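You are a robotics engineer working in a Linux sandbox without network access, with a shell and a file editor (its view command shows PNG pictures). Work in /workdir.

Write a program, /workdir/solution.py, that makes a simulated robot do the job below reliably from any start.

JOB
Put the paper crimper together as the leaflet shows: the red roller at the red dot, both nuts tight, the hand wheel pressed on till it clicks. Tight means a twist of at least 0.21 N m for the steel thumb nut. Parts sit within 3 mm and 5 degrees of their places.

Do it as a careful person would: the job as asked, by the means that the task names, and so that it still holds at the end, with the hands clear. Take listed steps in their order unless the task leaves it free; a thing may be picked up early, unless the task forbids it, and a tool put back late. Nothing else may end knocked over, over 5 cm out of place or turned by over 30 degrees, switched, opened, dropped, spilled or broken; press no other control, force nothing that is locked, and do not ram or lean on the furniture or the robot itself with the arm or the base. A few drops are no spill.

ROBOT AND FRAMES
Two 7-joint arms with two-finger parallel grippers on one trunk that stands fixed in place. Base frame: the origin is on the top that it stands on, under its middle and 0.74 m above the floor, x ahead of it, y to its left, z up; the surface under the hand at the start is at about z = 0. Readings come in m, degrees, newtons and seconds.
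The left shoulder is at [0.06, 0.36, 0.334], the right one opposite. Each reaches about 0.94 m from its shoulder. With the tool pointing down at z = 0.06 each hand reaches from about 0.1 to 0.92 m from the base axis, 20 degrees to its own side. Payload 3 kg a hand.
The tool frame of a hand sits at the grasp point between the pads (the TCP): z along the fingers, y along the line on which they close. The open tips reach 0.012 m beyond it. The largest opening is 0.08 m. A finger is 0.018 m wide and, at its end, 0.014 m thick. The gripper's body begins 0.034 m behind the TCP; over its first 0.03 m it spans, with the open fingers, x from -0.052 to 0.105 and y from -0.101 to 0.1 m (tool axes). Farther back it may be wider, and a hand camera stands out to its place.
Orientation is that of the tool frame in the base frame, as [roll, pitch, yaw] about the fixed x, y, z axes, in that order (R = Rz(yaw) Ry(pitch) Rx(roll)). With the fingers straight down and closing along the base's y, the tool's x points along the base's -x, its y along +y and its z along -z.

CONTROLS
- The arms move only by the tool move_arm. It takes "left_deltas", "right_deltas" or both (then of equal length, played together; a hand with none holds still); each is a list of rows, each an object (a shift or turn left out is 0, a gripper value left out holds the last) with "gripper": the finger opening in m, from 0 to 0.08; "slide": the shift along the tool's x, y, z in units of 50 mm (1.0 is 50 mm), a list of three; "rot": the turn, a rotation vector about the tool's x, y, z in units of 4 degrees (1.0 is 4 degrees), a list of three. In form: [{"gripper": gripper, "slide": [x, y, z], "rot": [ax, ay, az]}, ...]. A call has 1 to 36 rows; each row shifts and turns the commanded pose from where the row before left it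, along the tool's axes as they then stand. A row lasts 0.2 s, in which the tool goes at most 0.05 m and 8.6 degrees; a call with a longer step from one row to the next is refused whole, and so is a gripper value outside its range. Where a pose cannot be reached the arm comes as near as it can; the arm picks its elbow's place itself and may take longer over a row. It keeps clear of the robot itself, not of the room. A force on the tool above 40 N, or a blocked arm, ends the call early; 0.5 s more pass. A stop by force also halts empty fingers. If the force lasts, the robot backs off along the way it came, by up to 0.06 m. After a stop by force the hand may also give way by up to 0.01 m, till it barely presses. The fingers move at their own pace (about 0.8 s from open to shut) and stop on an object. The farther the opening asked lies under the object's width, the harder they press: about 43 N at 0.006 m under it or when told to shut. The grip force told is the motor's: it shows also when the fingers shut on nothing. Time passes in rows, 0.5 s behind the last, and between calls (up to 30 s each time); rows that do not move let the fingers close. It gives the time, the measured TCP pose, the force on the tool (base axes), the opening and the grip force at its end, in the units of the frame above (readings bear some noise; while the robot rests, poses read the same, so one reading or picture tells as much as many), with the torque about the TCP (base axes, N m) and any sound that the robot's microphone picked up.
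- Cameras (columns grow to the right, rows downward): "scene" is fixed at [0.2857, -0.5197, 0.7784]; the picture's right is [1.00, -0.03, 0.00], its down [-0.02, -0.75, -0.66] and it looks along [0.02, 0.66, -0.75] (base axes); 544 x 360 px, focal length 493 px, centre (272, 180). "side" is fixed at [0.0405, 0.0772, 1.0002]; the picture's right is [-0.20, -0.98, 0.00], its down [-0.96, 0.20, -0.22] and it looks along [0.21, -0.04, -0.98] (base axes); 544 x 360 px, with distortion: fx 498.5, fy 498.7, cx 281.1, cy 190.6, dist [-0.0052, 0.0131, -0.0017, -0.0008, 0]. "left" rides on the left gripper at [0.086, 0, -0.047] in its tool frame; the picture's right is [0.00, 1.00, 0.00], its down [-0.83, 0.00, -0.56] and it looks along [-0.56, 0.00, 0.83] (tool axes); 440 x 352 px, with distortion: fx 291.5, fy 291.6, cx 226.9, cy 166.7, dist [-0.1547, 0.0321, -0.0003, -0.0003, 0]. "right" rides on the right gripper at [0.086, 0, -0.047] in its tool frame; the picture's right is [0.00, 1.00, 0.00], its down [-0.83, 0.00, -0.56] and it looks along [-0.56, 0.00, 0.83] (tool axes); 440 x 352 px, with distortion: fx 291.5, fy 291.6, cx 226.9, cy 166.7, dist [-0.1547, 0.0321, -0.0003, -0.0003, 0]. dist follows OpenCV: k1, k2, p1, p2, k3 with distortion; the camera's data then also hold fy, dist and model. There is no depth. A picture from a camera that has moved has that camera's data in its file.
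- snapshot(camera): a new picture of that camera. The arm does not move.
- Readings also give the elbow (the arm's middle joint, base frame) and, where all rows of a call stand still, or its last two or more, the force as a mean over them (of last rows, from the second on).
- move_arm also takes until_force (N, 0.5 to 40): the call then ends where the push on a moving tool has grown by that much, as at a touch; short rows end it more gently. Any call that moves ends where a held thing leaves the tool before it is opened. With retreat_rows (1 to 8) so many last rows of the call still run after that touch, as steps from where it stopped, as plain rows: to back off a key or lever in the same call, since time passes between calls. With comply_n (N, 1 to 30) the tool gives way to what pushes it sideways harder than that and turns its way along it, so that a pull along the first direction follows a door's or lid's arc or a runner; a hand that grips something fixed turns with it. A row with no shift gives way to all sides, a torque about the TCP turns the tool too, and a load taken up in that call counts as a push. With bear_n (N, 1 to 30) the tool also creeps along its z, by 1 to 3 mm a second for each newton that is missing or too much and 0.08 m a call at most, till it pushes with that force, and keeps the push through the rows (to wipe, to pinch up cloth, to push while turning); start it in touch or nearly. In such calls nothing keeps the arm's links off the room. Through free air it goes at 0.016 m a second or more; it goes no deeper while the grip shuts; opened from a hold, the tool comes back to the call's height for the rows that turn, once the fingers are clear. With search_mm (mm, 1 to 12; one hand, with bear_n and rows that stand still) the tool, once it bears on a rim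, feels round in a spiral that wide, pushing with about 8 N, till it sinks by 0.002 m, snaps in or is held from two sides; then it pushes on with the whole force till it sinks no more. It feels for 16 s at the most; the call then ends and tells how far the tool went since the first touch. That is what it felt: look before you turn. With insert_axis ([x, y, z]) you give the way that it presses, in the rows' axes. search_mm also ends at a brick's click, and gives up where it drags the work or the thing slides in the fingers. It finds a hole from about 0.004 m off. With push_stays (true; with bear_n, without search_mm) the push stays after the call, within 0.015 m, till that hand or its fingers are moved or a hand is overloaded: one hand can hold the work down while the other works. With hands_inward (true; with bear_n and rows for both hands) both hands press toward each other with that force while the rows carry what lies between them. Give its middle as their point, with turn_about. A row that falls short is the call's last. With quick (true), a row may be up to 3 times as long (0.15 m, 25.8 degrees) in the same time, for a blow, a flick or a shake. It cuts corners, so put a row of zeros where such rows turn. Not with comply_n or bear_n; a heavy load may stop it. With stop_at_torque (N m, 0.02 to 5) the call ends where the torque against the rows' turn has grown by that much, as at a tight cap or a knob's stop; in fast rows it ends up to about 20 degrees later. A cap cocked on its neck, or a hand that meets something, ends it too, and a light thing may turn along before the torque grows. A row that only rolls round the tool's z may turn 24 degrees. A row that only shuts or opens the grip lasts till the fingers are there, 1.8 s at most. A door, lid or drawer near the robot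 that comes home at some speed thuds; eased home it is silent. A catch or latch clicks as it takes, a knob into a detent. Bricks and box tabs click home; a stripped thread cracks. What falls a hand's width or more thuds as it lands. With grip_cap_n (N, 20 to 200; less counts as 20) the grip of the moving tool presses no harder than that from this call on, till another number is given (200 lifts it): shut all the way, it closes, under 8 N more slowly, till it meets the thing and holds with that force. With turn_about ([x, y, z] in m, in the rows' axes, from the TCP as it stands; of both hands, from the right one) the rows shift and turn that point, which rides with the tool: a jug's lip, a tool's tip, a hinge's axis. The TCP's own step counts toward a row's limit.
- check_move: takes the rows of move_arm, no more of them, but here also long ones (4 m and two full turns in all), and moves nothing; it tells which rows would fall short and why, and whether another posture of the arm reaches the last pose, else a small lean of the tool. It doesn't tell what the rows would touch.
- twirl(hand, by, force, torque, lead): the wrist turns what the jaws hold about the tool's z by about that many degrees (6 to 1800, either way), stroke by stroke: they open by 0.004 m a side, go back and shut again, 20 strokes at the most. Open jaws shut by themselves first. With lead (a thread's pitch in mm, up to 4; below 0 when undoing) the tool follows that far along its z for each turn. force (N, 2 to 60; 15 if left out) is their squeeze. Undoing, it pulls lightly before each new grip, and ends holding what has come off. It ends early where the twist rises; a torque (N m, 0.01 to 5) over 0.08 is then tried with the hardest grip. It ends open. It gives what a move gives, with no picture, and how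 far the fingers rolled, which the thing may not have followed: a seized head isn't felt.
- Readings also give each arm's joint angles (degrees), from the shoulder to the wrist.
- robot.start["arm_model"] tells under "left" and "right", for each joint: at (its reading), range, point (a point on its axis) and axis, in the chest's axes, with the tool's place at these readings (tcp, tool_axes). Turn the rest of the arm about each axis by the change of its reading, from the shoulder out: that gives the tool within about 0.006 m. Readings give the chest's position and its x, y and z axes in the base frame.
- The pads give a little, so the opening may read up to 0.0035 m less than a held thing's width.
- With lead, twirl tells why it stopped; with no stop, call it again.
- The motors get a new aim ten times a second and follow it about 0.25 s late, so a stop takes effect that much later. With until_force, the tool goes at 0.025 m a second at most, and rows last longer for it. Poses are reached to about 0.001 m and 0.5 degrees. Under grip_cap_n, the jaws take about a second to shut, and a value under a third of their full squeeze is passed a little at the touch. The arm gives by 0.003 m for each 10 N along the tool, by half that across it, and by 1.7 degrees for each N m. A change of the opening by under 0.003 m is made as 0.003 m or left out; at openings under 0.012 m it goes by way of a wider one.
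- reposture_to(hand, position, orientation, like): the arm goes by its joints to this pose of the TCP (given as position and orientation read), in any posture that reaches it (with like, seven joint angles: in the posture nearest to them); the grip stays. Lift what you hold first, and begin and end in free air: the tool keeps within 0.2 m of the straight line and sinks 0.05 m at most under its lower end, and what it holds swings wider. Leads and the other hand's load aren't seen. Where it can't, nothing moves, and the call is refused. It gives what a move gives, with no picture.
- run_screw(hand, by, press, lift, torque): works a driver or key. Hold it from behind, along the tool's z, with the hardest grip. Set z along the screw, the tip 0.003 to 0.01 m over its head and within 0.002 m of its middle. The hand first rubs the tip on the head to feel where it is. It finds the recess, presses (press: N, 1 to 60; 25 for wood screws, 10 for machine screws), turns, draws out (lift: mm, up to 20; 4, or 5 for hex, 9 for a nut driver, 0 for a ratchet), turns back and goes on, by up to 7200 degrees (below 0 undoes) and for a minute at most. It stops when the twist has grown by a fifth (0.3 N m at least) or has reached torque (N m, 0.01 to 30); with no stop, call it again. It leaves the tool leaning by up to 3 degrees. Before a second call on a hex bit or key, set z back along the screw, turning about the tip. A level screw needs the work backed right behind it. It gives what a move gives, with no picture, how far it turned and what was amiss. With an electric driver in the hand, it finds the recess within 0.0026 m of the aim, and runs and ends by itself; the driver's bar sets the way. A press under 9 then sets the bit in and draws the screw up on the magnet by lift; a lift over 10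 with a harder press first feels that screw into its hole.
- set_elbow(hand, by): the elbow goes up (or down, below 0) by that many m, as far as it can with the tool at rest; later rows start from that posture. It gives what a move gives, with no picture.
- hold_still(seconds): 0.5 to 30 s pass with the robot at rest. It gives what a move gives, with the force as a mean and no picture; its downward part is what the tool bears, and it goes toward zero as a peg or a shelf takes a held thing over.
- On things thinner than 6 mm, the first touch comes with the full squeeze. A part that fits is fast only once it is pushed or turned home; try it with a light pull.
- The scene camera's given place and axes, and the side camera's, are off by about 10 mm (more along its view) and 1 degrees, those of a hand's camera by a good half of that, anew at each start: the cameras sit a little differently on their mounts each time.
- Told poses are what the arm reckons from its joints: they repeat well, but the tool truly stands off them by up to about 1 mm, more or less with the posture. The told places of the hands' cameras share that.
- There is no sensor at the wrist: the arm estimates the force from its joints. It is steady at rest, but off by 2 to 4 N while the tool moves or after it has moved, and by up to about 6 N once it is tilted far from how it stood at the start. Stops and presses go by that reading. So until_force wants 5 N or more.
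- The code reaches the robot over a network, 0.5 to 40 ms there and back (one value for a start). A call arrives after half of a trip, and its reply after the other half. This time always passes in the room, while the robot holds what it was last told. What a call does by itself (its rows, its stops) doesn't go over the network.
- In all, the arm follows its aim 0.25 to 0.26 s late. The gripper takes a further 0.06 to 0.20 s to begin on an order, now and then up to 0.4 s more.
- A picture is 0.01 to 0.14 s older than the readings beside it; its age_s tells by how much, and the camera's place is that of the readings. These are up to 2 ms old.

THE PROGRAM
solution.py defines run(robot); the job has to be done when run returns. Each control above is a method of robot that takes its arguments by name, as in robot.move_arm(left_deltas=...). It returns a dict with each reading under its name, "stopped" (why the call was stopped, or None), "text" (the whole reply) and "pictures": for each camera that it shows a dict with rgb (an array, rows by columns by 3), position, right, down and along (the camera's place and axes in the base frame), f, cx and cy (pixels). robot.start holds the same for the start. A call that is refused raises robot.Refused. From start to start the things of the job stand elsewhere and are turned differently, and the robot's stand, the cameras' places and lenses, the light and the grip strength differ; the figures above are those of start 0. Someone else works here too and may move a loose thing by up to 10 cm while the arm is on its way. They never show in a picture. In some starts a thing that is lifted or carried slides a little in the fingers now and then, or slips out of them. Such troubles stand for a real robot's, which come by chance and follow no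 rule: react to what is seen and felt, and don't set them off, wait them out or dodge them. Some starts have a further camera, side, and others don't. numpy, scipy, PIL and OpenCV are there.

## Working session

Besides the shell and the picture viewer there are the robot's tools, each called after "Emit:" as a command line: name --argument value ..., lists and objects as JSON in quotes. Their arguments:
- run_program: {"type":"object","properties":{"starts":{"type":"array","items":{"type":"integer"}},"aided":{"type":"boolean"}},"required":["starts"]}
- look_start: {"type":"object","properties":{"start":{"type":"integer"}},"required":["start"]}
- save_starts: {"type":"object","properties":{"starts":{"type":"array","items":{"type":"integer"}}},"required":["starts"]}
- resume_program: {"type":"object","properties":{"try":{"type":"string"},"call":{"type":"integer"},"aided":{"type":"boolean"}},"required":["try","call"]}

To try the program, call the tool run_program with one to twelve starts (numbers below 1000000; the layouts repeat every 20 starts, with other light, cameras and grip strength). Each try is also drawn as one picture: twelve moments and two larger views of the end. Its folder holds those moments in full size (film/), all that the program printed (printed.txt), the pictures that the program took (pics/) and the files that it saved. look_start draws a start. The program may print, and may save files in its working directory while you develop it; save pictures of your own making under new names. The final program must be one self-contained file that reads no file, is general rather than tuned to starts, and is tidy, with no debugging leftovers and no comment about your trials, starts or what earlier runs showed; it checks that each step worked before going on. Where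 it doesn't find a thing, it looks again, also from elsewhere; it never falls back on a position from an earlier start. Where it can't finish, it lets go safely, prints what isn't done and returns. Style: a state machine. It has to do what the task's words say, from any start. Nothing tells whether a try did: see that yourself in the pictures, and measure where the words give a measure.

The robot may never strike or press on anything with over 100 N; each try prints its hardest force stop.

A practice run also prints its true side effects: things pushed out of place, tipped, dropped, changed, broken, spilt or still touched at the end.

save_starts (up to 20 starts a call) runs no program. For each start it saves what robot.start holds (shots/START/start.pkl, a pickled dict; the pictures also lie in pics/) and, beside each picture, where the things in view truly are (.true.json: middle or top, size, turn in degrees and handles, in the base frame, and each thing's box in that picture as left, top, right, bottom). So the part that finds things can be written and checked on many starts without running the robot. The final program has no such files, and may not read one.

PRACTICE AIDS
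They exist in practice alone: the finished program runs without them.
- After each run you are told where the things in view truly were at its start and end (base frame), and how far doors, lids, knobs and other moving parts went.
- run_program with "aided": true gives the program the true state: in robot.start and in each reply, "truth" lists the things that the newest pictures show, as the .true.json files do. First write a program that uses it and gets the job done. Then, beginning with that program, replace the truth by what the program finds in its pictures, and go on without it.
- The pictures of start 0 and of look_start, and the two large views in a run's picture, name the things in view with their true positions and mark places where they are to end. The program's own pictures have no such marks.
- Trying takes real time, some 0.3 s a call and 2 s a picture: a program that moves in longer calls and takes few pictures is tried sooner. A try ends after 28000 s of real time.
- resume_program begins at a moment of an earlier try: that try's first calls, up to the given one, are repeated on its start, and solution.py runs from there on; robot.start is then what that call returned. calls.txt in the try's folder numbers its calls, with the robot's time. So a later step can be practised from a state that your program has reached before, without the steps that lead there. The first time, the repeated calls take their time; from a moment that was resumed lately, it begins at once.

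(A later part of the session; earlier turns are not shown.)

```bash
cd /workdir && cat build.sh && wc -l src/* && cat src/80_job.py
```

```text
#!/bin/sh
cd /workdir; cat src/*.py > k.py; cp k.py solution.py
for f in "$@"; do cat $f >> solution.py; done
   104 src/00_head.py
    25 src/05_dims.py
   142 src/10_view.py
   181 src/15_shapes.py
   135 src/20_fit.py
   246 src/25_find.py
    75 src/40_kin.py
    83 src/45_arm.py
   125 src/50_room.py
   231 src/55_plan.py
    47 src/60_travel.py
   200 src/70_bench.py
   168 src/75_errands.py
   723 src/80_job.py
  2485 total


# ---------------------------------------------------------------- the job

PATIENCE = 8            # setbacks or detours in a row after which the job is given up
SEATED = 2 * MM         # how far over its seat a part may rest
TOUCH = 7               # N
TIGHT = 0.25            # N m


class Job:
    """A state machine: each state is a method that does one thing and gives the next state."""

    def __init__(self, robot):
        self.robot = robot
        self.left, self.right = Arm(robot, "left"), Arm(robot, "right")
        self.left.twin, self.right.twin = self.right, self.left
        self.arm = self.right
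        self.bench = Bench()
        self.errand = None
        self.suspect = None
        self.held = None
        self.hold = None
        self.setbacks = 0
        self.detours = 0
        self.searches = 0
        self.doubts = []

    def run(self):
        state = self.begin
        while state:
            try:
                state = state()
            except (Setback, self.robot.Refused) as trouble:
                print(f"{state.__name__}: {trouble}")
                self.setbacks += 1
                state = self.recover if self.setbacks <= PATIENCE else self.give_up

    # -- helpers

    @property
    def plan(self):
        return self.errand.plan

    def arms(self):
        """What it costs to use each arm."""
        return {self.arm: 0.0, self.arm.twin: 1.5}

    def park(self, arm):
        if np.abs(arm.q - arm.parked).max() > 3:
            travel(arm, arm.chain.forward(arm.parked)[0], arm.parked, self.bench.around())

    def use(self, arm):
        self.park(arm.twin)
        self.arm = arm

    def make_round(self, arm):
        """Pictures of the whole bench."""
        self.use(arm)
        swivel, stops = ROUNDS[arm.name]
        poses = [Pose(np.array([x, y, 0.3 + 0.015 * (self.searches % 3)]), tool_axes(yaw, -10 - 6 * (self.searches % 3)))
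                 for x, y, yaw in stops]
        travel(arm, poses[0], arm.chain.posture(poses[0], swivel), self.bench.around())
        arm.grip(0.08)
        views = []
        for pose in poses:
            arm.feel(pose, 0.045)
            views.append(arm.look())
        return views

    def look_closely(self, thing):
        """Pictures of a thing from several sides."""
        stops = viewpoints(self.bench, thing, self.arm)
        if len(stops) < 2 and len(other := viewpoints(self.bench, thing, self.arm.twin)) > len(stops):
            self.use(self.arm.twin)
            stops = other
        views = []
        for stance in stops:
            travel(self.arm, stance.tool, stance.q, self.bench.around())
            descend(self.arm, stance, 0.0)
            views.append(self.arm.look())
        return views

    def still_holding(self):
        return abs(self.arm.opening - self.hold.width) < self.hold.play

    def held_now(self):
        """The held part where it is now."""
        if not self.still_holding():
            raise Setback(f"the {self.held.shape.name} is not in the hand")
        self.held.pose = self.arm.tool @ self.hold.pose
        return self.held

    def tool_for(self, pose):
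        """The hand's pose that has the held part at this pose, its foot exactly so even if the hand leans."""
        tool = pose @ self.hold.pose.inverse()
        foot = self.hold.pose.place(-self.held.shape.half * Z)
        return tool.shifted((self.arm.aim.R - self.arm.tool.R) @ foot)

    def let_go(self):
        """Opens the fingers and rises off the part, which is a thing on the bench again."""
        thing, self.held = self.held_now(), None
        self.bench.things.append(thing)
        self.arm.grip(self.plan.put.opening)
        return thing

    def is_down(self):
        """Whether the held part is as low as its seat lets it go, allowing for a slide in the fingers."""
        thing = self.held_now()
        over = thing.pose.p[2] - self.plan.put.thing.p[2] - (SEATED if thing.shape.half < 0.03 else 4 * SEATED)
        if 0 < over < 0.012:
            drop = sag(thing, self.arm.look())
            if drop > 1.5 * MM:
                self.hold.pose = self.hold.pose.shifted(-drop * self.arm.tool.R[2])
                over -= drop
        return over < 0

    def pull_tight(self, height):
        """Turns the nut on with the hardest grip. Tells whether it then stands the twist that counts as tight."""
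        arm = self.arm
        start = Pose(np.array([*arm.tool.p[:2], height]), arm.tool.R)
        for torque in (2 * TIGHT, 2 * TIGHT, TIGHT):
            arm.move(start @ Pose(np.zeros(3), about(Z, -12)))
            arm.grip(0.0)
            resisted = arm.feel(start @ Pose(np.zeros(3), about(Z, 12)), 2 * MM, sweep=2.0, stop_at_torque=torque)
            arm.grip(self.plan.put.opening)
        return resisted

    def clicked(self):
        return any(word in self.arm.heard for word in ("snap", "click"))

    def back_off(self, thing):
        self.arm.move(self.arm.aim.shifted(max(0.045, thing.top + 0.03 - self.arm.tool.p[2]) * Z), 0.012)

    # -- finding out

    def begin(self):
        """Gets to know the bench and the cameras."""
        views = self.make_round(self.left) + self.make_round(self.right)
        if not self.bench.learn(views):
            self.searches += 1
            raise Setback("the crimper's base is not found")
        self.bench.complete(views)
        self.bench.clutter = find_clutter(views, self.bench.things)
        return self.choose

    def survey(self):
        """Looks over the bench again: first with the arm at work, and with the other if a part is still missing."""
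        self.searches += 1
        bench, views = self.bench, []
        for arm in (self.arm, self.arm.twin):
            views += self.make_round(arm)
            bench.check(views)
            bench.check_crimper(views)
            bench.complete(views)
            if not any(map(bench.missing, KIT)):
                break
        return self.choose

    def inspect(self):
        """Finds out from near how a doubtful part lies, and whether it is one at all."""
        thing, bench = self.suspect, self.bench
        views = self.look_closely(thing)
        bench.things.remove(thing)
        found = [part for part in find_parts(views, thing.shape, bench.things, 1) if part.score > BELIEVED]
        if not found:
            bench.refuted.append(thing)
            raise Setback(f"no {thing.shape.name} shows where one was expected")
        bench.things.append(replace(found[0], inspected=True))
        return self.choose

    def choose(self):
        """Decides which part goes where next."""
        seats = self.bench.open_seats()
        if not seats:
            return self.finish
        if seats[0].shape is DRIVE and not self.bench.dot_seen:
            raise Setback("the red dot is not found")
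        if not self.bench.loose(seats[0].shape):
            raise Setback(f"no {seats[0].shape.name} is found")
        self.errand = next_errand(self.bench, seats, self.arms())
        if self.errand is None:
            raise Setback(f"there is no way to bring the {seats[0].label} to its place")
        thing = self.plan.thing
        if thing.shape.is_round and not thing.inspected and (thing.score < BELIEVED + 0.04 or not upright(thing)):
            self.suspect = thing
            return self.inspect
        self.detours += self.errand.seat is None
        return self.approach if self.detours <= 2 * PATIENCE else self.give_up

    # -- fetching a part

    def approach(self):
        """Brings the open hand over the part, and makes sure that all still lies as it did."""
        arm, thing, pick, bench = self.plan.arm, self.plan.thing, self.plan.pick, self.bench
        self.use(arm)
        travel(arm, pick.tool, pick.q, bench.around())
        arm.grip(pick.opening)
        if gone := bench.check([arm.look()]):
            raise Setback(f"the {gone[0].shape.name} is no longer where it was")
        descend(arm, pick, max(0.045, thing.top + 0.03 - pick.tool.p[2]))
        view, before = arm.look(), thing.pose
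        if gone := bench.check([view]):
            raise Setback(f"the {gone[0].shape.name} is no longer where it was")
        fit([thing], [on_floor(thing, 2 * MM)], [view], bench.things)
        distance, angle = before.apart(thing.pose)
        if distance > 3 * MM or angle > 8:
            self.detours += 1
            return self.choose
        change = thing.pose @ before.inverse()
        pick.tool, pick.thing = change @ pick.tool, change @ pick.thing
        return self.grasp

    def grasp(self):
        """Shuts the fingers on the part and lifts it."""
        arm, thing, pick, hold = self.arm, self.plan.thing, self.plan.pick, self.plan.hold
        arm.move(pick.tool.shifted(max(8 * MM, thing.top + 0.015 - pick.tool.p[2]) * Z), 0.015)
        if arm.feel(pick.tool, 3 * MM, until_force=10) and arm.tool.apart(pick.tool)[0] > 2.5 * MM:
            arm.failed.append(pick.tool)
            raise Setback(f"the fingers met something beside the {thing.shape.name}")
        measured = arm.tool.inverse() @ pick.thing
        arm.grip(0.0)
        if abs(arm.opening - hold.width) > hold.play:
            thing.inspected, thing.score = False, 0.0
            raise Setback(f"the fingers did not get the {thing.shape.name}")
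        # The pads centre the part and square it to themselves; in their plane it stays as it was.
        lean = rotvec_of(measured.R @ hold.pose.R.T)[1]
        place = np.array([measured.p[0], hold.pose.p[1], measured.p[2]])
        self.hold = replace(hold, pose=Pose(place, turn(lean * Y) @ hold.pose.R), width=arm.opening)
        self.held, arm.heard = thing, ""
        self.bench.things.remove(thing)
        arm.move(arm.aim.shifted(0.024 * Z), 4 * MM)
        return self.carry

    def carry(self):
        """Takes the part to above where it is to go."""
        put = self.plan.put
        travel(self.arm, put.tool, put.q, self.bench.around(), self.hold.pose.place(self.held_now().shape.skin))
        self.held_now()
        return self.insert if self.errand.seat else self.lay

    def lay(self):
        """Sets the part down on the table."""
        arm, put = self.arm, self.plan.put
        descend(arm, put, 0.015)
        arm.feel(self.tool_for(put.thing).shifted(-3 * MM * Z), 2 * MM, until_force=TOUCH - 1)
        thing = self.let_go()
        self.back_off(thing)
        thing.inspected, thing.score = False, 0.0
        self.suspect = thing
        return self.inspect

    # -- putting it in its place

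    def insert(self):
        """Lowers the part into its seat, and feels round for it where it rests too high."""
        arm, put, seat = self.arm, self.plan.put, self.errand.seat
        part = self.bench.seated(seat)
        standing = np.vstack([thing.skin for thing in self.bench.things if thing.fixed and thing.shape is not LEAFLET])
        entry = standing[level_gaps(standing, part.skin) < 3 * MM, 2].max() - part.foot - seat.slack * MM
        descend(arm, put, entry + 0.025)
        arm.move(self.tool_for(put.thing).shifted((entry + 0.012) * Z), 0.008)
        goal = self.tool_for(put.thing)
        for reach in (0, 4, 7, 11):
            if reach:
                arm.play([{}, {}], bear_n=10, search_mm=reach, insert_axis=(-arm.tool.R[2]).tolist())
                goal = arm.aim.shifted((put.thing.p - self.held_now().pose.p) * Z)
            if not reach or not self.is_down():
                arm.feel(goal.shifted(-6 * MM * Z), (2 if entry < 0.04 else 4) * MM, until_force=TOUCH)
            if self.is_down():
                return {NUT: self.screw, WHEEL: self.press}.get(seat.shape, self.release)
        raise Setback(f"the {seat.label} does not go in")

    def screw(self):
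        """Runs the nut down its stud and pulls it tight."""
        arm = self.arm
        lowest = self.tool_for(self.plan.put.thing).p[2] - self.errand.seat.slack * MM
        thing, self.held = self.held_now(), None
        self.bench.things.append(thing)
        for _ in range(8):
            arm.take(self.robot.twirl(hand=arm.name, by=720, lead=1.25, torque=TIGHT, force=15))
            if (arm.stopped or arm.tool.p[2] < lowest + 1.5 * MM) and self.pull_tight(max(lowest, arm.tool.p[2])):
                break
        else:
            self.doubts.append("a thumb nut slipped in the fingers before its twist could be measured")
        self.back_off(thing)
        return self.verify

    def press(self):
        """Presses the hand wheel on till it clicks, if need be with the fingertips."""
        arm = self.arm
        for force in (20, 28):
            if not self.clicked():
                arm.feel(arm.aim.shifted(-0.016 * Z), 1.5 * MM, until_force=force)
        thing = self.let_go()
        self.back_off(thing)
        if not self.clicked():
            arm.grip(0.0)
            top = Pose(thing.pose.p + (thing.shape.half + 0.012) * Z, swing(arm.aim.axis, -Z) @ arm.aim.R)
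            arm.move(top.shifted(0.01 * Z))
            arm.feel(top.shifted(-0.016 * Z), 1.5 * MM, until_force=33)
            self.back_off(thing)
        if not self.clicked():
            self.doubts.append("the hand wheel was pressed hard, but no click was heard")
        return self.verify

    def release(self):
        self.back_off(self.let_go())
        return self.verify

    def verify(self):
        """Looks whether the part sits in its place."""
        thing, seat, bench = self.plan.thing, self.errand.seat, self.bench
        part, views = bench.seated(seat), [self.arm.look()]
        thing.pose = part.pose
        if seating(thing, views, bench.things) < SUSPECTED:
            views += self.look_closely(thing)
        bench.things.remove(thing)
        if seating(part, views, bench.things) < SUSPECTED:
            raise Setback(f"the {seat.label} is not in its place")
        bench.things.append(part)
        bench.look_for_dot(views)
        print(f"{seat.label}: in place")
        self.setbacks = self.detours = 0
        return self.choose

    # -- when something goes wrong, and at the end

    def recover(self):
        """Frees the hand, laying aside what it holds, and has the bench looked at again."""
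        arm, bench = self.arm, self.bench
        if self.held and self.still_holding():
            thing, around = self.held_now(), bench.around()
            tilt = angle_between(self.plan.pick.thing.axis, Z) if thing.shape.is_round else 0.0
            put = first(best_stance(arm, Goals(goals).candidates(self.hold, around))
                        for goals in (table_goals(bench, thing, [(tilt, 0.0)]), [(self.plan.pick.thing, 0.0)]))
< truncated lines 356-412 >
...m.parked).max() > 3:
            travel(arm, arm.chain.forward(arm.parked)[0], arm.parked, self.bench.around())

    def use(self, arm):
        self.park(arm.twin)
        self.arm = arm

    def make_round(self, arm):
        """Pictures of the whole bench."""
        self.use(arm)
        swivel, stops = ROUNDS[arm.name]
        poses = [Pose(np.array([x, y, 0.3 + 0.015 * (self.searches % 3)]), tool_axes(yaw, -10 - 6 * (self.searches % 3)))
                 for x, y, yaw in stops]
        travel(arm, poses[0], arm.chain.posture(poses[0], swivel), self.bench.around())
        arm.grip(0.08)
        views = []
        for pose in poses:
            arm.feel(pose, 0.045)
            views.append(arm.look())
        return views

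    def look_closely(self, thing):
        """Pictures of a thing from several sides."""
        stops = viewpoints(self.bench, thing, self.arm)
        if len(stops) < 2 and len(other := viewpoints(self.bench, thing, self.arm.twin)) > len(stops):
            self.use(self.arm.twin)
            stops = other
        views = []
        for stance in stops:
            travel(self.arm, stance.tool, stance.q, self.bench.around())
            descend(self.arm, stance, 0.0)
            views.append(self.arm.look())
        return views

    def still_holding(self):
        return abs(self.arm.opening - self.hold.width) < self.hold.play

    def held_now(self):
        """The held part where it is now."""
        if not self.still_holding():
            raise Setback(f"the {self.held.shape.name} is not in the hand")
        self.held.pose = self.arm.tool @ self.hold.pose
        return self.held

    def tool_for(self, pose):
        """The hand's pose that has the held part at this pose, its foot exactly so even if the hand leans."""
        tool = pose @ self.hold.pose.inverse()
        foot = self.hold.pose.place(-self.held.shape.half * Z)
        return tool.shifted((self.arm.aim.R - self.arm.tool.R) @ foot)

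    def let_go(self):
        """Opens the fingers and rises off the part, which is a thing on the bench again."""
        thing, self.held = self.held_now(), None
        self.bench.things.append(thing)
        self.arm.grip(self.plan.put.opening)
        return thing

    def is_down(self):
        """Whether the held part is as low as its seat lets it go, allowing for a slide in the fingers."""
        thing = self.held_now()
        over = thing.pose.p[2] - self.plan.put.thing.p[2] - (SEATED if thing.shape.half < 0.03 else 4 * SEATED)
        if 0 < over < 0.012:
            drop = sag(thing, self.arm.look())
            if drop > 1.5 * MM:
                self.hold.pose = self.hold.pose.shifted(-drop * self.arm.tool.R[2])
                over -= drop
        return over < 0

    def pull_tight(self, height):
        """Turns the nut on with the hardest grip. Tells whether it then stands the twist that counts as tight."""
        arm = self.arm
        start = Pose(np.array([*arm.tool.p[:2], height]), arm.tool.R)
        for torque in (2 * TIGHT, 2 * TIGHT, TIGHT):
            arm.move(start @ Pose(np.zeros(3), about(Z, -12)))
            arm.grip(0.0)
            resisted = arm.feel(start @ Pose(np.zeros(3), about(Z, 12)), 2 * MM, sweep=2.0, stop_at_torque=torque)
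            arm.grip(self.plan.put.opening)
        return resisted

    def clicked(self):
        return any(word in self.arm.heard for word in ("snap", "click"))

    def back_off(self, thing):
        self.arm.move(self.arm.aim.shifted(max(0.045, thing.top + 0.03 - self.arm.tool.p[2]) * Z), 0.012)

    # -- finding out

    def begin(self):
        """Gets to know the bench and the cameras."""
        views = self.make_round(self.left) + self.make_round(self.right)
        if not self.bench.learn(views):
            self.searches += 1
            raise Setback("the crimper's base is not found")
        self.bench.complete(views)
        self.bench.clutter = find_clutter(views, self.bench.things)
        return self.choose

    def survey(self):
        """Looks over the bench again: first with the arm at work, and with the other if a part is still missing."""
        self.searches += 1
        bench, views = self.bench, []
        for arm in (self.arm, self.arm.twin):
            views += self.make_round(arm)
            bench.check(views)
            bench.check_crimper(views)
            bench.complete(views)
            if not any(map(bench.missing, KIT)):
                break
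        return self.choose

    def inspect(self):
        """Finds out from near how a doubtful part lies, and whether it is one at all."""
        thing, bench = self.suspect, self.bench
        views = self.look_closely(thing)
        bench.things.remove(thing)
        found = [part for part in find_parts(views, thing.shape, bench.things, 1) if part.score > BELIEVED]
        if not found:
            bench.refuted.append(thing)
            raise Setback(f"no {thing.shape.name} shows where one was expected")
        bench.things.append(replace(found[0], inspected=True))
        return self.choose

    def choose(self):
        """Decides which part goes where next."""
        seats = self.bench.open_seats()
        if not seats:
            return self.finish
        if seats[0].shape is DRIVE and not self.bench.dot_seen:
            raise Setback("the red dot is not found")
        if not self.bench.loose(seats[0].shape):
            raise Setback(f"no {seats[0].shape.name} is found")
        self.errand = next_errand(self.bench, seats, self.arms())
        if self.errand is None:
            raise Setback(f"there is no way to bring the {seats[0].label} to its place")
        thing = self.plan.thing
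        if thing.shape.is_round and not thing.inspected and (thing.score < BELIEVED + 0.04 or not upright(thing)):
            self.suspect = thing
            return self.inspect
        self.detours += self.errand.seat is None
        return self.approach if self.detours <= 2 * PATIENCE else self.give_up

    # -- fetching a part

    def approach(self):
        """Brings the open hand over the part, and makes sure that all still lies as it did."""
        arm, thing, pick, bench = self.plan.arm, self.plan.thing, self.plan.pick, self.bench
        self.use(arm)
        travel(arm, pick.tool, pick.q, bench.around())
        arm.grip(pick.opening)
        if gone := bench.check([arm.look()]):
            raise Setback(f"the {gone[0].shape.name} is no longer where it was")
        descend(arm, pick, max(0.045, thing.top + 0.03 - pick.tool.p[2]))
        view, before = arm.look(), thing.pose
        if gone := bench.check([view]):
            raise Setback(f"the {gone[0].shape.name} is no longer where it was")
        fit([thing], [on_floor(thing, 2 * MM)], [view], bench.things)
        distance, angle = before.apart(thing.pose)
        if distance > 3 * MM or angle > 8:
            self.detours += 1
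            return self.choose
        change = thing.pose @ before.inverse()
        pick.tool, pick.thing = change @ pick.tool, change @ pick.thing
        return self.grasp

    def grasp(self):
        """Shuts the fingers on the part and lifts it."""
        arm, thing, pick, hold = self.arm, self.plan.thing, self.plan.pick, self.plan.hold
        arm.move(pick.tool.shifted(max(8 * MM, thing.top + 0.015 - pick.tool.p[2]) * Z), 0.015)
        if arm.feel(pick.tool, 3 * MM, until_force=10) and arm.tool.apart(pick.tool)[0] > 2.5 * MM:
            arm.failed.append(pick.tool)
            raise Setback(f"the fingers met something beside the {thing.shape.name}")
        measured = arm.tool.inverse() @ pick.thing
        arm.grip(0.0)
        if abs(arm.opening - hold.width) > hold.play:
            thing.inspected, thing.score = False, 0.0
            raise Setback(f"the fingers did not get the {thing.shape.name}")
        # The pads centre the part and square it to themselves; in their plane it stays as it was.
        lean = rotvec_of(measured.R @ hold.pose.R.T)[1]
        place = np.array([measured.p[0], hold.pose.p[1], measured.p[2]])
        self.hold = replace(hold, pose=Pose(place, turn(lean * Y) @ hold.pose.R), width=arm.opening)
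        self.held, arm.heard = thing, ""
        self.bench.things.remove(thing)
        arm.move(arm.aim.shifted(0.024 * Z), 4 * MM)
        return self.carry

    def carry(self):
        """Takes the part to above where it is to go."""
        put = self.plan.put
        travel(self.arm, put.tool, put.q, self.bench.around(), self.hold.pose.place(self.held_now().shape.skin))
        self.held_now()
        return self.insert if self.errand.seat else self.lay

    def lay(self):
        """Sets the part down on the table."""
        arm, put = self.arm, self.plan.put
        descend(arm, put, 0.015)
        arm.feel(self.tool_for(put.thing).shifted(-3 * MM * Z), 2 * MM, until_force=TOUCH - 1)
        thing = self.let_go()
        self.back_off(thing)
        thing.inspected, thing.score = False, 0.0
        self.suspect = thing
        return self.inspect

    # -- putting it in its place

    def insert(self):
        """Lowers the part into its seat, and feels round for it where it rests too high."""
        arm, put, seat = self.arm, self.plan.put, self.errand.seat
        part = self.bench.seated(seat)
        standing = np.vstack([thing.skin for thing in self.bench.things if thing.fixed and thing.shape is not LEAFLET])
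        entry = standing[level_gaps(standing, part.skin) < 3 * MM, 2].max() - part.foot - seat.slack * MM
        descend(arm, put, entry + 0.025)
        arm.move(self.tool_for(put.thing).shifted((entry + 0.012) * Z), 0.008)
        goal = self.tool_for(put.thing)
        for reach in (0, 4, 7, 11):
            if reach:
                arm.play([{}, {}], bear_n=10, search_mm=reach, insert_axis=(-arm.tool.R[2]).tolist())
                goal = arm.aim.shifted((put.thing.p - self.held_now().pose.p) * Z)
            if not reach or not self.is_down():
                arm.feel(goal.shifted(-6 * MM * Z), (2 if entry < 0.04 else 4) * MM, until_force=TOUCH)
            if self.is_down():
                return {NUT: self.screw, WHEEL: self.press}.get(seat.shape, self.release)
        raise Setback(f"the {seat.label} does not go in")

    def screw(self):
        """Runs the nut down its stud and pulls it tight."""
        arm = self.arm
        lowest = self.tool_for(self.plan.put.thing).p[2] - self.errand.seat.slack * MM
        thing, self.held = self.held_now(), None
        self.bench.things.append(thing)
        for _ in range(8):
            arm.take(self.robot.twirl(hand=arm.name, by=720, lead=1.25, torque=TIGHT, force=15))
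            if (arm.stopped or arm.tool.p[2] < lowest + 1.5 * MM) and self.pull_tight(max(lowest, arm.tool.p[2])):
                break
        else:
            self.doubts.append("a thumb nut slipped in the fingers before its twist could be measured")
        self.back_off(thing)
        return self.verify

    def press(self):
        """Presses the hand wheel on till it clicks, if need be with the fingertips."""
        arm = self.arm
        for force in (20, 28):
            if not self.clicked():
                arm.feel(arm.aim.shifted(-0.016 * Z), 1.5 * MM, until_force=force)
        thing = self.let_go()
        self.back_off(thing)
        if not self.clicked():
            arm.grip(0.0)
            top = Pose(thing.pose.p + (thing.shape.half + 0.012) * Z, swing(arm.aim.axis, -Z) @ arm.aim.R)
            arm.move(top.shifted(0.01 * Z))
            arm.feel(top.shifted(-0.016 * Z), 1.5 * MM, until_force=33)
            self.back_off(thing)
        if not self.clicked():
            self.doubts.append("the hand wheel was pressed hard, but no click was heard")
        return self.verify

    def release(self):
        self.back_off(self.let_go())
        return self.verify

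    def verify(self):
        """Looks whether the part sits in its place."""
        thing, seat, bench = self.plan.thing, self.errand.seat, self.bench
        part, views = bench.seated(seat), [self.arm.look()]
        thing.pose = part.pose
        if seating(thing, views, bench.things) < SUSPECTED:
            views += self.look_closely(thing)
        bench.things.remove(thing)
        if seating(part, views, bench.things) < SUSPECTED:
            raise Setback(f"the {seat.label} is not in its place")
        bench.things.append(part)
        bench.look_for_dot(views)
        print(f"{seat.label}: in place")
        self.setbacks = self.detours = 0
        return self.choose

    # -- when something goes wrong, and at the end

    def recover(self):
        """Frees the hand, laying aside what it holds, and has the bench looked at again."""
        arm, bench = self.arm, self.bench
        if self.held and self.still_holding():
            thing, around = self.held_now(), bench.around()
            tilt = angle_between(self.plan.pick.thing.axis, Z) if thing.shape.is_round else 0.0
            put = first(best_stance(arm, Goals(goals).candidates(self.hold, around))
                        for goals in (table_goals(bench, thing, [(tilt, 0.0)]), [(self.plan.pick.thing, 0.0)]))
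            if put is None:
                return self.give_up
            self.errand = Errand(replace(self.plan, put=put))
            return self.carry
        self.held = None
        if arm.tool.p[2] < TRAVEL_LEVEL:
            arm.grip(max(arm.opening, self.plan.pick.opening if self.errand else 0.0))
            arm.feel(arm.aim.shifted(0.04 * Z), 0.01)
        return self.survey if bench.base else self.begin

    def give_up(self):
        """Sets down what is in the hand, as softly as can be."""
        arm = self.arm
        try:
            if self.held and self.still_holding():
                arm.feel(arm.aim.shifted(-self.held_now().foot * Z), 4 * MM, until_force=TOUCH)
                self.back_off(self.let_go())
        except (Setback, self.robot.Refused) as trouble:
            print(f"give_up: {trouble}")
        return self.finish

    def finish(self):
        """Takes the hands away and tells how the job stands."""
        for arm in (self.arm, self.arm.twin):
            try:
                self.park(arm)
            except (Setback, self.robot.Refused) as trouble:
                print(f"finish: {trouble}")
        missing = [seat.label for seat in SEATS if not (self.bench.base and self.bench.occupant(seat))]
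        print(f"Not done: {', '.join(missing)}." if missing else "The crimper is put together.")
        for doubt in self.doubts:
            print(f"Not confirmed: {doubt}.")
        return None


def sits(thing, views, others):
    """Whether the pictures show the thing at its pose."""
    trial = replace(thing)
    fit([trial], [freedom(np.eye(3) * 1.5 * MM)], views, others)
    return likeness(trial, views, others) > SUSPECTED and trial.pose.apart(thing.pose)[0] < 3 * MM


def run(robot):
    Job(robot).run()
```

```bash
cd /workdir && grep -n "def run\|def finish\|^def sits\|return None$\|def is_down" src/80_job.py; sed -n 362,385p src/80_job.py
```

```text
29:    def run(self):
107:    def is_down(self):
358:    def finish(self):
369:        return None
372:def run(self):
450:    def is_down(self):
701:    def finish(self):
712:        return None
715:def sits(thing, views, others):
722:def run(robot):
                self.park(arm)
            except (Setback, self.robot.Refused) as trouble:
                print(f"finish: {trouble}")
        missing = [seat.label for seat in SEATS if not (self.bench.base and self.bench.occupant(seat))]
        print(f"Not done: {', '.join(missing)}." if missing else "The crimper is put together.")
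        for doubt in self.doubts:
            print(f"Not confirmed: {doubt}.")
        return None


def run(self):
        state = self.begin
        while state:
            try:
                state = state()
            except (Setback, self.robot.Refused) as trouble:
                print(f"{state.__name__}: {trouble}")
                self.setbacks += 1
                state = self.recover if self.setbacks <= PATIENCE else self.give_up

    # -- helpers

    @property
    def plan(self):
```

```bash
cd /workdir && head -371 src/80_job.py > /tmp/j.py && printf 'def run(robot):\n    Job(robot).run()\n' >> /tmp/j.py && cp /tmp/j.py src/80_job.py && cat >> build.sh <<'E'
python -m py_compile solution.py && echo built
E
./build.sh dev.py && cat dev.py && cat src/00_head.py src/05_dims.py src/10_view.py
```

```text
built


# ================================================================ development hooks
import pickle, time, os, traceback
np.set_printoptions(precision=1, suppress=True, linewidth=200)
LOG=open('log.txt','w'); T0=time.time(); VIEWS=[]; CUR={'state':'','truth':None,'n':0}
def log(*a): print(f'[{time.time()-T0:.0f}s c{CUR["n"]}]',*a,file=LOG,flush=True)
TN={BUSH:'brass bush',NUT:'steel thumb nut',WHEEL:'hand wheel',SLEEVE:'spacer sleeve',DRIVE:'drive roller',IDLER:'idle roller',PLATE:'bearing plate',BLOCK:'parts block'}
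def desc(t): return f"{t.shape.name}{t.pose.p*1e3} t{t.tilt:.0f} s{t.score:.2f}"
def true_of(t):
    c=[x for x in (CUR['truth'] or []) if x['name']==TN.get(t.shape)]
    return min(c,key=lambda x:np.linalg.norm(x['centre']-t.pose.p)) if c else None
LIMIT=900; P0=time.process_time()
def watch():
    if time.process_time()-P0>LIMIT: log('WATCHDOG'); raise RuntimeError('watchdog')
_plan_move=plan_move
def plan_move(*a,**k):
    watch(); return _plan_move(*a,**k)
class Spy:
    def __init__(s,r): s.r=r; s.start=r.start; s.Refused=r.Refused
    def __getattr__(s,n):
        def f(**k):
            CUR['n']+=1; watch()
            try: r=getattr(s.r,n)(**k)
            except s.r.Refused as e: log('   REFUSED',n,e); raise
            if n=='snapshot': CUR['truth']=r.get('truth'); CUR['pic']=r['pictures'][k['camera']]
            elif n=='check_move':
                if any('fall short' in q for q in r): log('   check',r['text'][:200])
            else:
                h=k.get('hand') or ('left' if 'left_deltas' in k else 'right')
                o={a:b for a,b in k.items() if a in('until_force','search_mm','stop_at_torque','torque')}
                log('    ',n[:5],h[0],np.array(r[h+'_position'])*1e3,'w%.1f'%(r[h+'_gripper_width']*1e3),'F',r[h+'_force'],o or '',(r.get('stopped') or '')[:110].replace('stopped in ',''),r.get('heard') or '',r.get('fingers rolled') or '')
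            return r
        return f
_look=Arm.look
def look(self):
    v=_look(self); j=CUR['job']
    VIEWS.append(dict(tag=CUR['state'],truth=CUR['truth'],hand=self.name,pic=dict(CUR['pic'],rgb=np.asarray(CUR['pic']['rgb'],np.uint8)),p=self.tool.p,R=self.tool.R,w=self.opening,q=self.q,n=CUR['n'],
        err=self.mount.error,grey=self.mount.grey,things=[(t.shape.name,t.pose.p,t.pose.R,t.fixed) for t in j.bench.things],
        held=j.held and (j.held.shape.name,j.hold.pose.p,j.hold.pose.R)))
    return v
Arm.look=look
_check=Bench.check
def check(self,views):
    before={t:t.pose for t in self.things}; g=_check(self,views)
    for t in g:
        x=true_of(t); log('  GONE',desc(t),x and (x['centre'],x['tilt']))
    return g
Bench.check=check
def snap_state(j):
    b=j.bench
    return dict(things=[(t.shape.name,t.pose.p,t.pose.R,t.fixed,t.score,t.inspected) for t in b.things],clutter=b.clutter,walls=b.walls,dot=b.dot_seen,arm=j.arm.name,n=CUR['n'],
      mounts={a.name:(a.mount.error,a.mount.grey) for a in (j.left,j.right)},failed={a.name:[(p.p,p.R) for p in a.failed] for a in (j.left,j.right)})
STATES=[]
def wrap_state(name):
    f=getattr(Job,name)
    def g(self):
        CUR['state']=name; CUR['job']=self; log(name); t=time.time()
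        if name=='choose': STATES.append(snap_state(self))
        if name==globals().get('STOP_AT'): return None
        try: r=f(self)
        except Setback as e: log('  SETBACK',e); raise
        if name in('begin','survey','inspect'):
            log('  walls',self.bench.walls*1e3,'dot',self.bench.dot_seen,'base',self.bench.base.pose.p*1e3,'%.1f'%bearing(self.bench.base.pose.R[:,0]),'; '.join(desc(t) for t in self.bench.loose()))
        if name=='choose' and r!=self.finish:
            p=self.plan; yp=lambda s:f"yaw{bearing(np.cross(Z,s.tool.R[:,1])*-1):.0f} pit{math.degrees(math.asin(np.clip(-s.tool.R[2,0],-1,1))):.0f} o{s.opening*1e3:.0f} c{s.cost:.1f}"
            log(f"  PLAN {time.time()-t:.0f}s",p.arm.name,desc(p.thing),'->',self.errand.seat and (self.errand.seat.label,self.errand.seat.x) or f"table{p.put.thing.p*1e3} t{angle_between(p.put.thing.axis,Z):.0f}",f"cost {p.cost:.1f} hold",p.hold.pose.p*1e3,'|',yp(p.pick),'|',yp(p.put))
        if name=='approach' and (x:=true_of(self.plan.thing)): log('  err',(self.plan.thing.pose.p-x['centre'])*1e3)
        if name=='carry' and globals().get('SLID'):
            v=self.arm.look(); x=true_of(self.held)
            if x: log('  slid',(x['centre']-self.held.pose.p)@self.arm.tool.R*1e3,'tilt',x['tilt'],'%.1f'%self.held.tilt)
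        if name=='insert' and self.held: log('  over seat',(self.held.pose.p-self.plan.put.thing.p)*1e3)
        if name=='verify' and (x:=true_of(self.plan.thing)): log('  true seat',(x['centre']-self.plan.thing.pose.p)*1e3,x['tilt'])
        return r
    g.__name__=name; setattr(Job,name,g)
for n in 'begin survey inspect choose approach grasp carry lay insert screw press release verify recover give_up finish'.split(): wrap_state(n)
_seating=seating
def seating(thing,views,others):
    r=_seating(thing,views,others)
    if CUR['state']!='survey' or (r<.3)==(thing in others): log('  seating %.2f'%r,desc(thing),len(views))
    return r
_sag=sag
def sag(t,v):
    r=_sag(t,v); x=true_of(t); log('  sag %.1f'%(r*1e3),x and (x['centre']-t.pose.p)*1e3); return r
SHAPES={s.name:s for s in (BASE,PLATE,BLOCK,LEAFLET,BUSH,NUT,WHEEL,SLEEVE,DRIVE,IDLER,PEG)}
def restore(j,st):
    b=j.bench; b.things=[Thing(SHAPES[n],Pose(p,R),f,s,i) for n,p,R,f,s,i in st['things']]; b.base=b.things[0]
    b.clutter,b.walls,b.dot_seen=st['clutter'],st['walls'],st['dot']; j.arm=getattr(j,st['arm'])
    b.backdrop=Surroundings([t for t in b.things if t.shape is LEAFLET][0].skin,b.walls)
    for a in (j.left,j.right):
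        a.mount.correct(st['mounts'][a.name][0]); a.mount.grey=st['mounts'][a.name][1]; a.failed=[Pose(*x) for x in st['failed'][a.name]]
def run(robot):
    import builtins; out=[]
    global print
    try:
        if globals().get('RESUME'):
            st=[s for s in pickle.load(open(f'/workdir/runs/{RESUME[0]}/states.pkl','rb')) if s['n']==RESUME[1]][0]
            s0=pickle.load(open('/workdir/shots/0/start.pkl','rb')); robot.start=dict(s0,**robot.hold_still(seconds=0.5)); CUR['n']=RESUME[1]+1
            j=Job(Spy(robot)); restore(j,st); j.begin=j.choose
        else: j=Job(Spy(robot))
        j.run()
    finally:
        pickle.dump(VIEWS,open('views.pkl','wb')); pickle.dump(STATES,open('states.pkl','wb')); log('END cpu %.0f'%(time.process_time()-P0))
"""Assembles the paper crimper that the leaflet shows."""

import itertools
import math
from dataclasses import dataclass, field, replace
from functools import cache, cached_property, reduce

import cv2
import numpy as np
from scipy import ndimage
from scipy.spatial import cKDTree
from scipy.spatial.distance import cdist
from scipy.spatial.transform import Rotation

MM = 0.001
X, Y, Z = np.eye(3)
DOWN = np.diag([-1.0, 1.0, -1.0])


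def unit(v):
    return v / np.maximum(np.linalg.norm(v, axis=-1, keepdims=True), 1e-12)


def turn(rotvec):
    """The rotation matrix of a rotation vector in radians."""
    return cv2.Rodrigues(np.asarray(rotvec, float))[0]


def about(axis, degrees):
    return turn(np.asarray(axis) * math.radians(degrees))


def rotvec_of(R):
    cosine = (R.trace() - 1) / 2
    if cosine < -0.9:
        return Rotation.from_matrix(R).as_rotvec()
    skew = np.array([R[2, 1] - R[1, 2], R[0, 2] - R[2, 0], R[1, 0] - R[0, 1]]) / 2
    sine = math.hypot(*skew)
    return skew * (math.atan2(sine, cosine) / max(sine, 1e-12))


def heading(degrees):
    return np.array([math.cos(math.radians(degrees)), math.sin(math.radians(degrees)), 0.0])


def bearing(v):
    return math.degrees(math.atan2(v[1], v[0]))


def wrap(degrees):
    return (degrees + 180.0) % 360.0 - 180.0


def angle_between(a, b):
    return math.degrees(math.acos(np.clip(unit(a) @ unit(b), -1.0, 1.0)))


def swing(a, b):
    """The shortest rotation that takes direction a to direction b."""
    return about(unit(np.cross(a, b)), angle_between(a, b))


def flat(v):
    """The distance in the table's plane."""
    return math.hypot(v[0], v[1])


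def tool_axes(yaw, pitch=0.0):
    """Fingers down, the camera looking toward yaw; pitch raises its gaze."""
    return about(Z, yaw) @ about(Y, -pitch) @ DOWN


@dataclass
class Pose:
    p: np.ndarray
    R: np.ndarray

    def __matmul__(self, other):
        return Pose(self.p + self.R @ other.p, self.R @ other.R)

    def inverse(self):
        return Pose(-self.R.T @ self.p, self.R.T)

    def place(self, points):
        return self.p + np.asarray(points) @ self.R.T

    def local(self, points):
        return (np.asarray(points) - self.p) @ self.R

    def shifted(self, by):
        return Pose(self.p + by, self.R)

    def toward(self, other, share):
        spin = rotvec_of(self.R.T @ other.R)
        return Pose(self.p + share * (other.p - self.p), self.R @ turn(share * spin))

    def apart(self, other):
        """The distance and the angle in degrees to another pose."""
        spin = rotvec_of(self.R.T @ other.R)
        return np.linalg.norm(other.p - self.p), math.degrees(np.linalg.norm(spin))

    @property
    def axis(self):
        return self.R[:, 2]


# ---------------------------------------------------------------- settings

AREA = ((0.09, 0.72), (-0.32, 0.54))    # where parts are looked for
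NEAREST_WALLS = (0.65, 0.53)            # kept to until the walls have been seen
LEAFLET_LEAN = 36
FAINT = 0.025                           # the brightness step per pixel from which an edge counts
MOUNT_DOUBT = np.array([5 * MM, 5 * MM, 8 * MM, 0.015, 0.015, 0.015])
SUSPECTED, BELIEVED, SURE = 0.24, 0.38, 0.55    # how well the pictures bear a thing out
CAMERA = np.array([0.086, 0.0, -0.047])
ROBOT_GAP = 20 * MM
TRAVEL_LEVEL = 0.175                    # above the finished crimper
SWIVELS = (0, 15, -15, 30, -30, 50, -50)
STRETCHED = 28                          # the least bend of an elbow
AWKWARD = 5.0                           # the cost from which a grasp is better avoided
DEAR = 16.0                             # the cost from which a plan is not used
NO_POINTS = np.zeros((0, 3))

# The place, the yaw and the elbow's swivel of a hand that is out of the way.
PARKING = {"left": ((0.36, 0.33, 0.62), -90, 15), "right": ((0.34, -0.42, 0.55), 0, 0)}
# The elbow's swivel, and x, y and yaw of the hand, for the pictures of the whole bench.
ROUNDS = {"left": (25, [(0.34, 0.36, 0), (0.34, 0.17, 0), (0.40, 0.33, -90), (0.46, 0.33, -170), (0.46, 0.15, -170)]),
          "right": (0, [(0.32, -0.15, 0), (0.32, 0.05, 0), (0.32, 0.20, 0), (0.34, 0.17, 90), (0.38, 0.0, 90),
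                        (0.38, -0.18, 90), (0.42, -0.12, 180), (0.42, 0.12, 180), (0.38, 0.12, 235)])}


# ---------------------------------------------------------------- pictures

@cache
def finger_boxes(opening):
    """The two fingers as boxes (low corner, high corner) in the tool frame."""
    half = opening / 2
    boxes = []
    for side in (1, -1):
        for inner, outer, wide, near, far in ((0.0, 0.015, 0.009, 0.012, -0.008),
                                              (0.004, 0.022, 0.010, -0.008, -0.018),
                                              (0.009, 0.028, 0.011, -0.018, -0.034)):
            ys = sorted((side * (half + inner), side * (half + outer)))
            boxes.append(((-wide, ys[0], far), (wide, ys[1], near)))
    return np.array(boxes)


def box_corners(box):
    return np.array(list(itertools.product(*zip(*box))))


def sample(image, uv):
    """The picture's values at the places uv, whatever the shape of that array."""
    if not uv.size:
        return np.zeros(uv.shape[:-1] + image.shape[2:])
    places = uv.reshape(-1, uv.shape[-2], 2).astype(np.float32)
    values = cv2.remap(image, places, None, cv2.INTER_LINEAR, borderMode=cv2.BORDER_CONSTANT)
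    return values.reshape(uv.shape[:-1] + image.shape[2:])


def ramp(values, low, high):
    return np.clip((values - low) / (high - low), 0.0, 1.0)


class Mount:
    """What is learnt about a hand camera: how it truly sits, and how it sees grey."""

    def __init__(self):
        self.grey = None
        self.correct(np.zeros(6))

    def correct(self, error):
        self.error = error
        self.pose = Pose(error[:3], turn(error[3:]))


class View:
    """A picture of a hand camera, with the pose of that hand."""

    def __init__(self, picture, mount, tool, opening):
        axes = np.array([picture["right"], picture["down"], picture["along"]], float).T
        self.told = Pose(np.array(picture["position"], float), Rotation.from_matrix(axes).as_matrix())
        self.mount, self.tool = mount, tool
        self.focal = np.array([picture["f"], picture.get("fy", picture["f"])], float)
        self.centre = np.array([picture["cx"], picture["cy"]], float)
        self.lens = np.array(picture.get("dist", np.zeros(5)), float)
        self.rgb = np.asarray(picture["rgb"], np.float32)
        self.opening = opening
        self.cues = {}

    @property
    def eye(self):
        return self.told @ self.mount.pose

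    def project(self, points):
        q = self.eye.local(points)
        x, y = (np.clip(q[..., i] / np.maximum(q[..., 2], 1e-3), -1.3, 1.3) for i in (0, 1))
        k1, k2, p1, p2, k3 = self.lens
        r = x * x + y * y
        radial = 1 + r * (k1 + r * (k2 + r * k3))
        bent = np.stack([x * radial + 2 * p1 * x * y + p2 * (r + 2 * x * x),
                         y * radial + p1 * (r + 2 * y * y) + 2 * p2 * x * y], -1)
        return self.centre + self.focal * bent

    def slopes(self, points):
        """The points' places in the picture, and how these move per metre along x, y and z."""
        uv = self.project(points[:, None] + 1e-4 * np.eye(4, 3, -1))
        return uv[:, 0], (uv[:, 1:] - uv[:, :1]) / 1e-4

    @cached_property
    def open(self):
        """1 where the picture shows the room, 0 on the fingers and at the border."""
        mask = np.zeros(self.rgb.shape[:2], np.uint8)
        mask[3:-3, 3:-3] = 1
        grow = np.array([[-1.0], [1.0]]) * (0.7 * MM if self.mount.error.any() else 6 * MM)
        for box in finger_boxes(self.opening):
            outline = cv2.convexHull(self.project(self.tool.place(box_corners(box + grow))).astype(np.int32))
            cv2.fillConvexPoly(mask, outline, 0)
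        return mask.astype(np.float32)

    def open_without(self, things, grow=2):
        """As open, and 0 on the things too, with a border of that many pixels."""
        mask = self.open.copy()
        for thing in things:
            for part in thing.shape.body:
                points = thing.pose.place(part)
                if len(part) == 8 and thing.shape.size > 0.2:
                    points = thing.skin[::7]
                points = points[self.eye.local(points)[:, 2] > 0.02]
                if len(points) > 2:
                    outline = cv2.convexHull(self.project(points).round().astype(np.int32))
                    cv2.fillConvexPoly(mask, outline, 0)
                    cv2.polylines(mask, [outline], True, 0, 2 * grow)
        return mask

    def shows(self, points):
        return sample(self.open, self.project(points)) > 0.9

    def table_colour(self):
        """The median colour of the work area, most of which is bare table."""
        places = np.array(list(itertools.product(np.arange(*AREA[0], 0.01), np.arange(*AREA[1], 0.01), [0.0])))
        return np.median(sample(self.rgb, self.project(places))[self.shows(places)], axis=0)

    @cached_property
    def image(self):
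        """The picture, scaled so that the table is about 1 in all three colours."""
        return cv2.GaussianBlur(self.rgb, (0, 0), 0.6) / self.mount.grey.astype(np.float32)

    @cached_property
    def grain(self):
        """Per pixel: the edge's doubled direction as a vector, of length near 1 at a clear edge."""
        dx, dy = (cv2.Scharr(self.image, cv2.CV_32F, i, 1 - i) / 32 for i in (1, 0))
        xx, yy, xy = (dx * dx).mean(2), (dy * dy).mean(2), (dx * dy).mean(2)
        return np.dstack([xx - yy, 2 * xy]) / (xx + yy + FAINT ** 2)[..., None]

    def cue(self, name):
        """A map from 0 to 1 of how much each pixel looks like the named material."""
        if name not in self.cues:
            r, g, b = cv2.split(self.image + np.float32(0.03))
            warmth, yellowness = (r - b) / r, (g - b) / np.maximum(r - b, 0.05)
            self.cues[name] = {
                "green": lambda: ramp((g - r) / g, 0.06, 0.16) * ramp((g - b) / g, 0.0, 0.06),
                "red": lambda: ramp((r - g) / r, 0.2, 0.4) * ramp(yellowness, 0.3, 0.15),
                "wood": lambda: ramp(warmth, 0.2, 0.35) * ramp(yellowness, 0.25, 0.35) * ramp(yellowness, 0.66, 0.58),
                "brass": lambda: ramp(warmth, 0.2, 0.45) * ramp(yellowness, 0.57, 0.65),
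                "dark": lambda: ramp(cv2.max(r, g), 0.8, 0.55),
                "busy": lambda: ramp(cv2.GaussianBlur(np.linalg.norm(self.grain, axis=2), (0, 0), 4.0), 0.15, 0.4),
                "pale": lambda: (ramp(cv2.GaussianBlur(np.linalg.norm(self.grain, axis=2), (0, 0), 2.0), 0.1, 0.6)
                                 * ramp((np.maximum(r, g) - np.minimum(r, b)) / g, 0.35, 0.2) * ramp(g, 0.4, 0.6)),
            }[name]().astype(np.float32)
        return self.cues[name]
```

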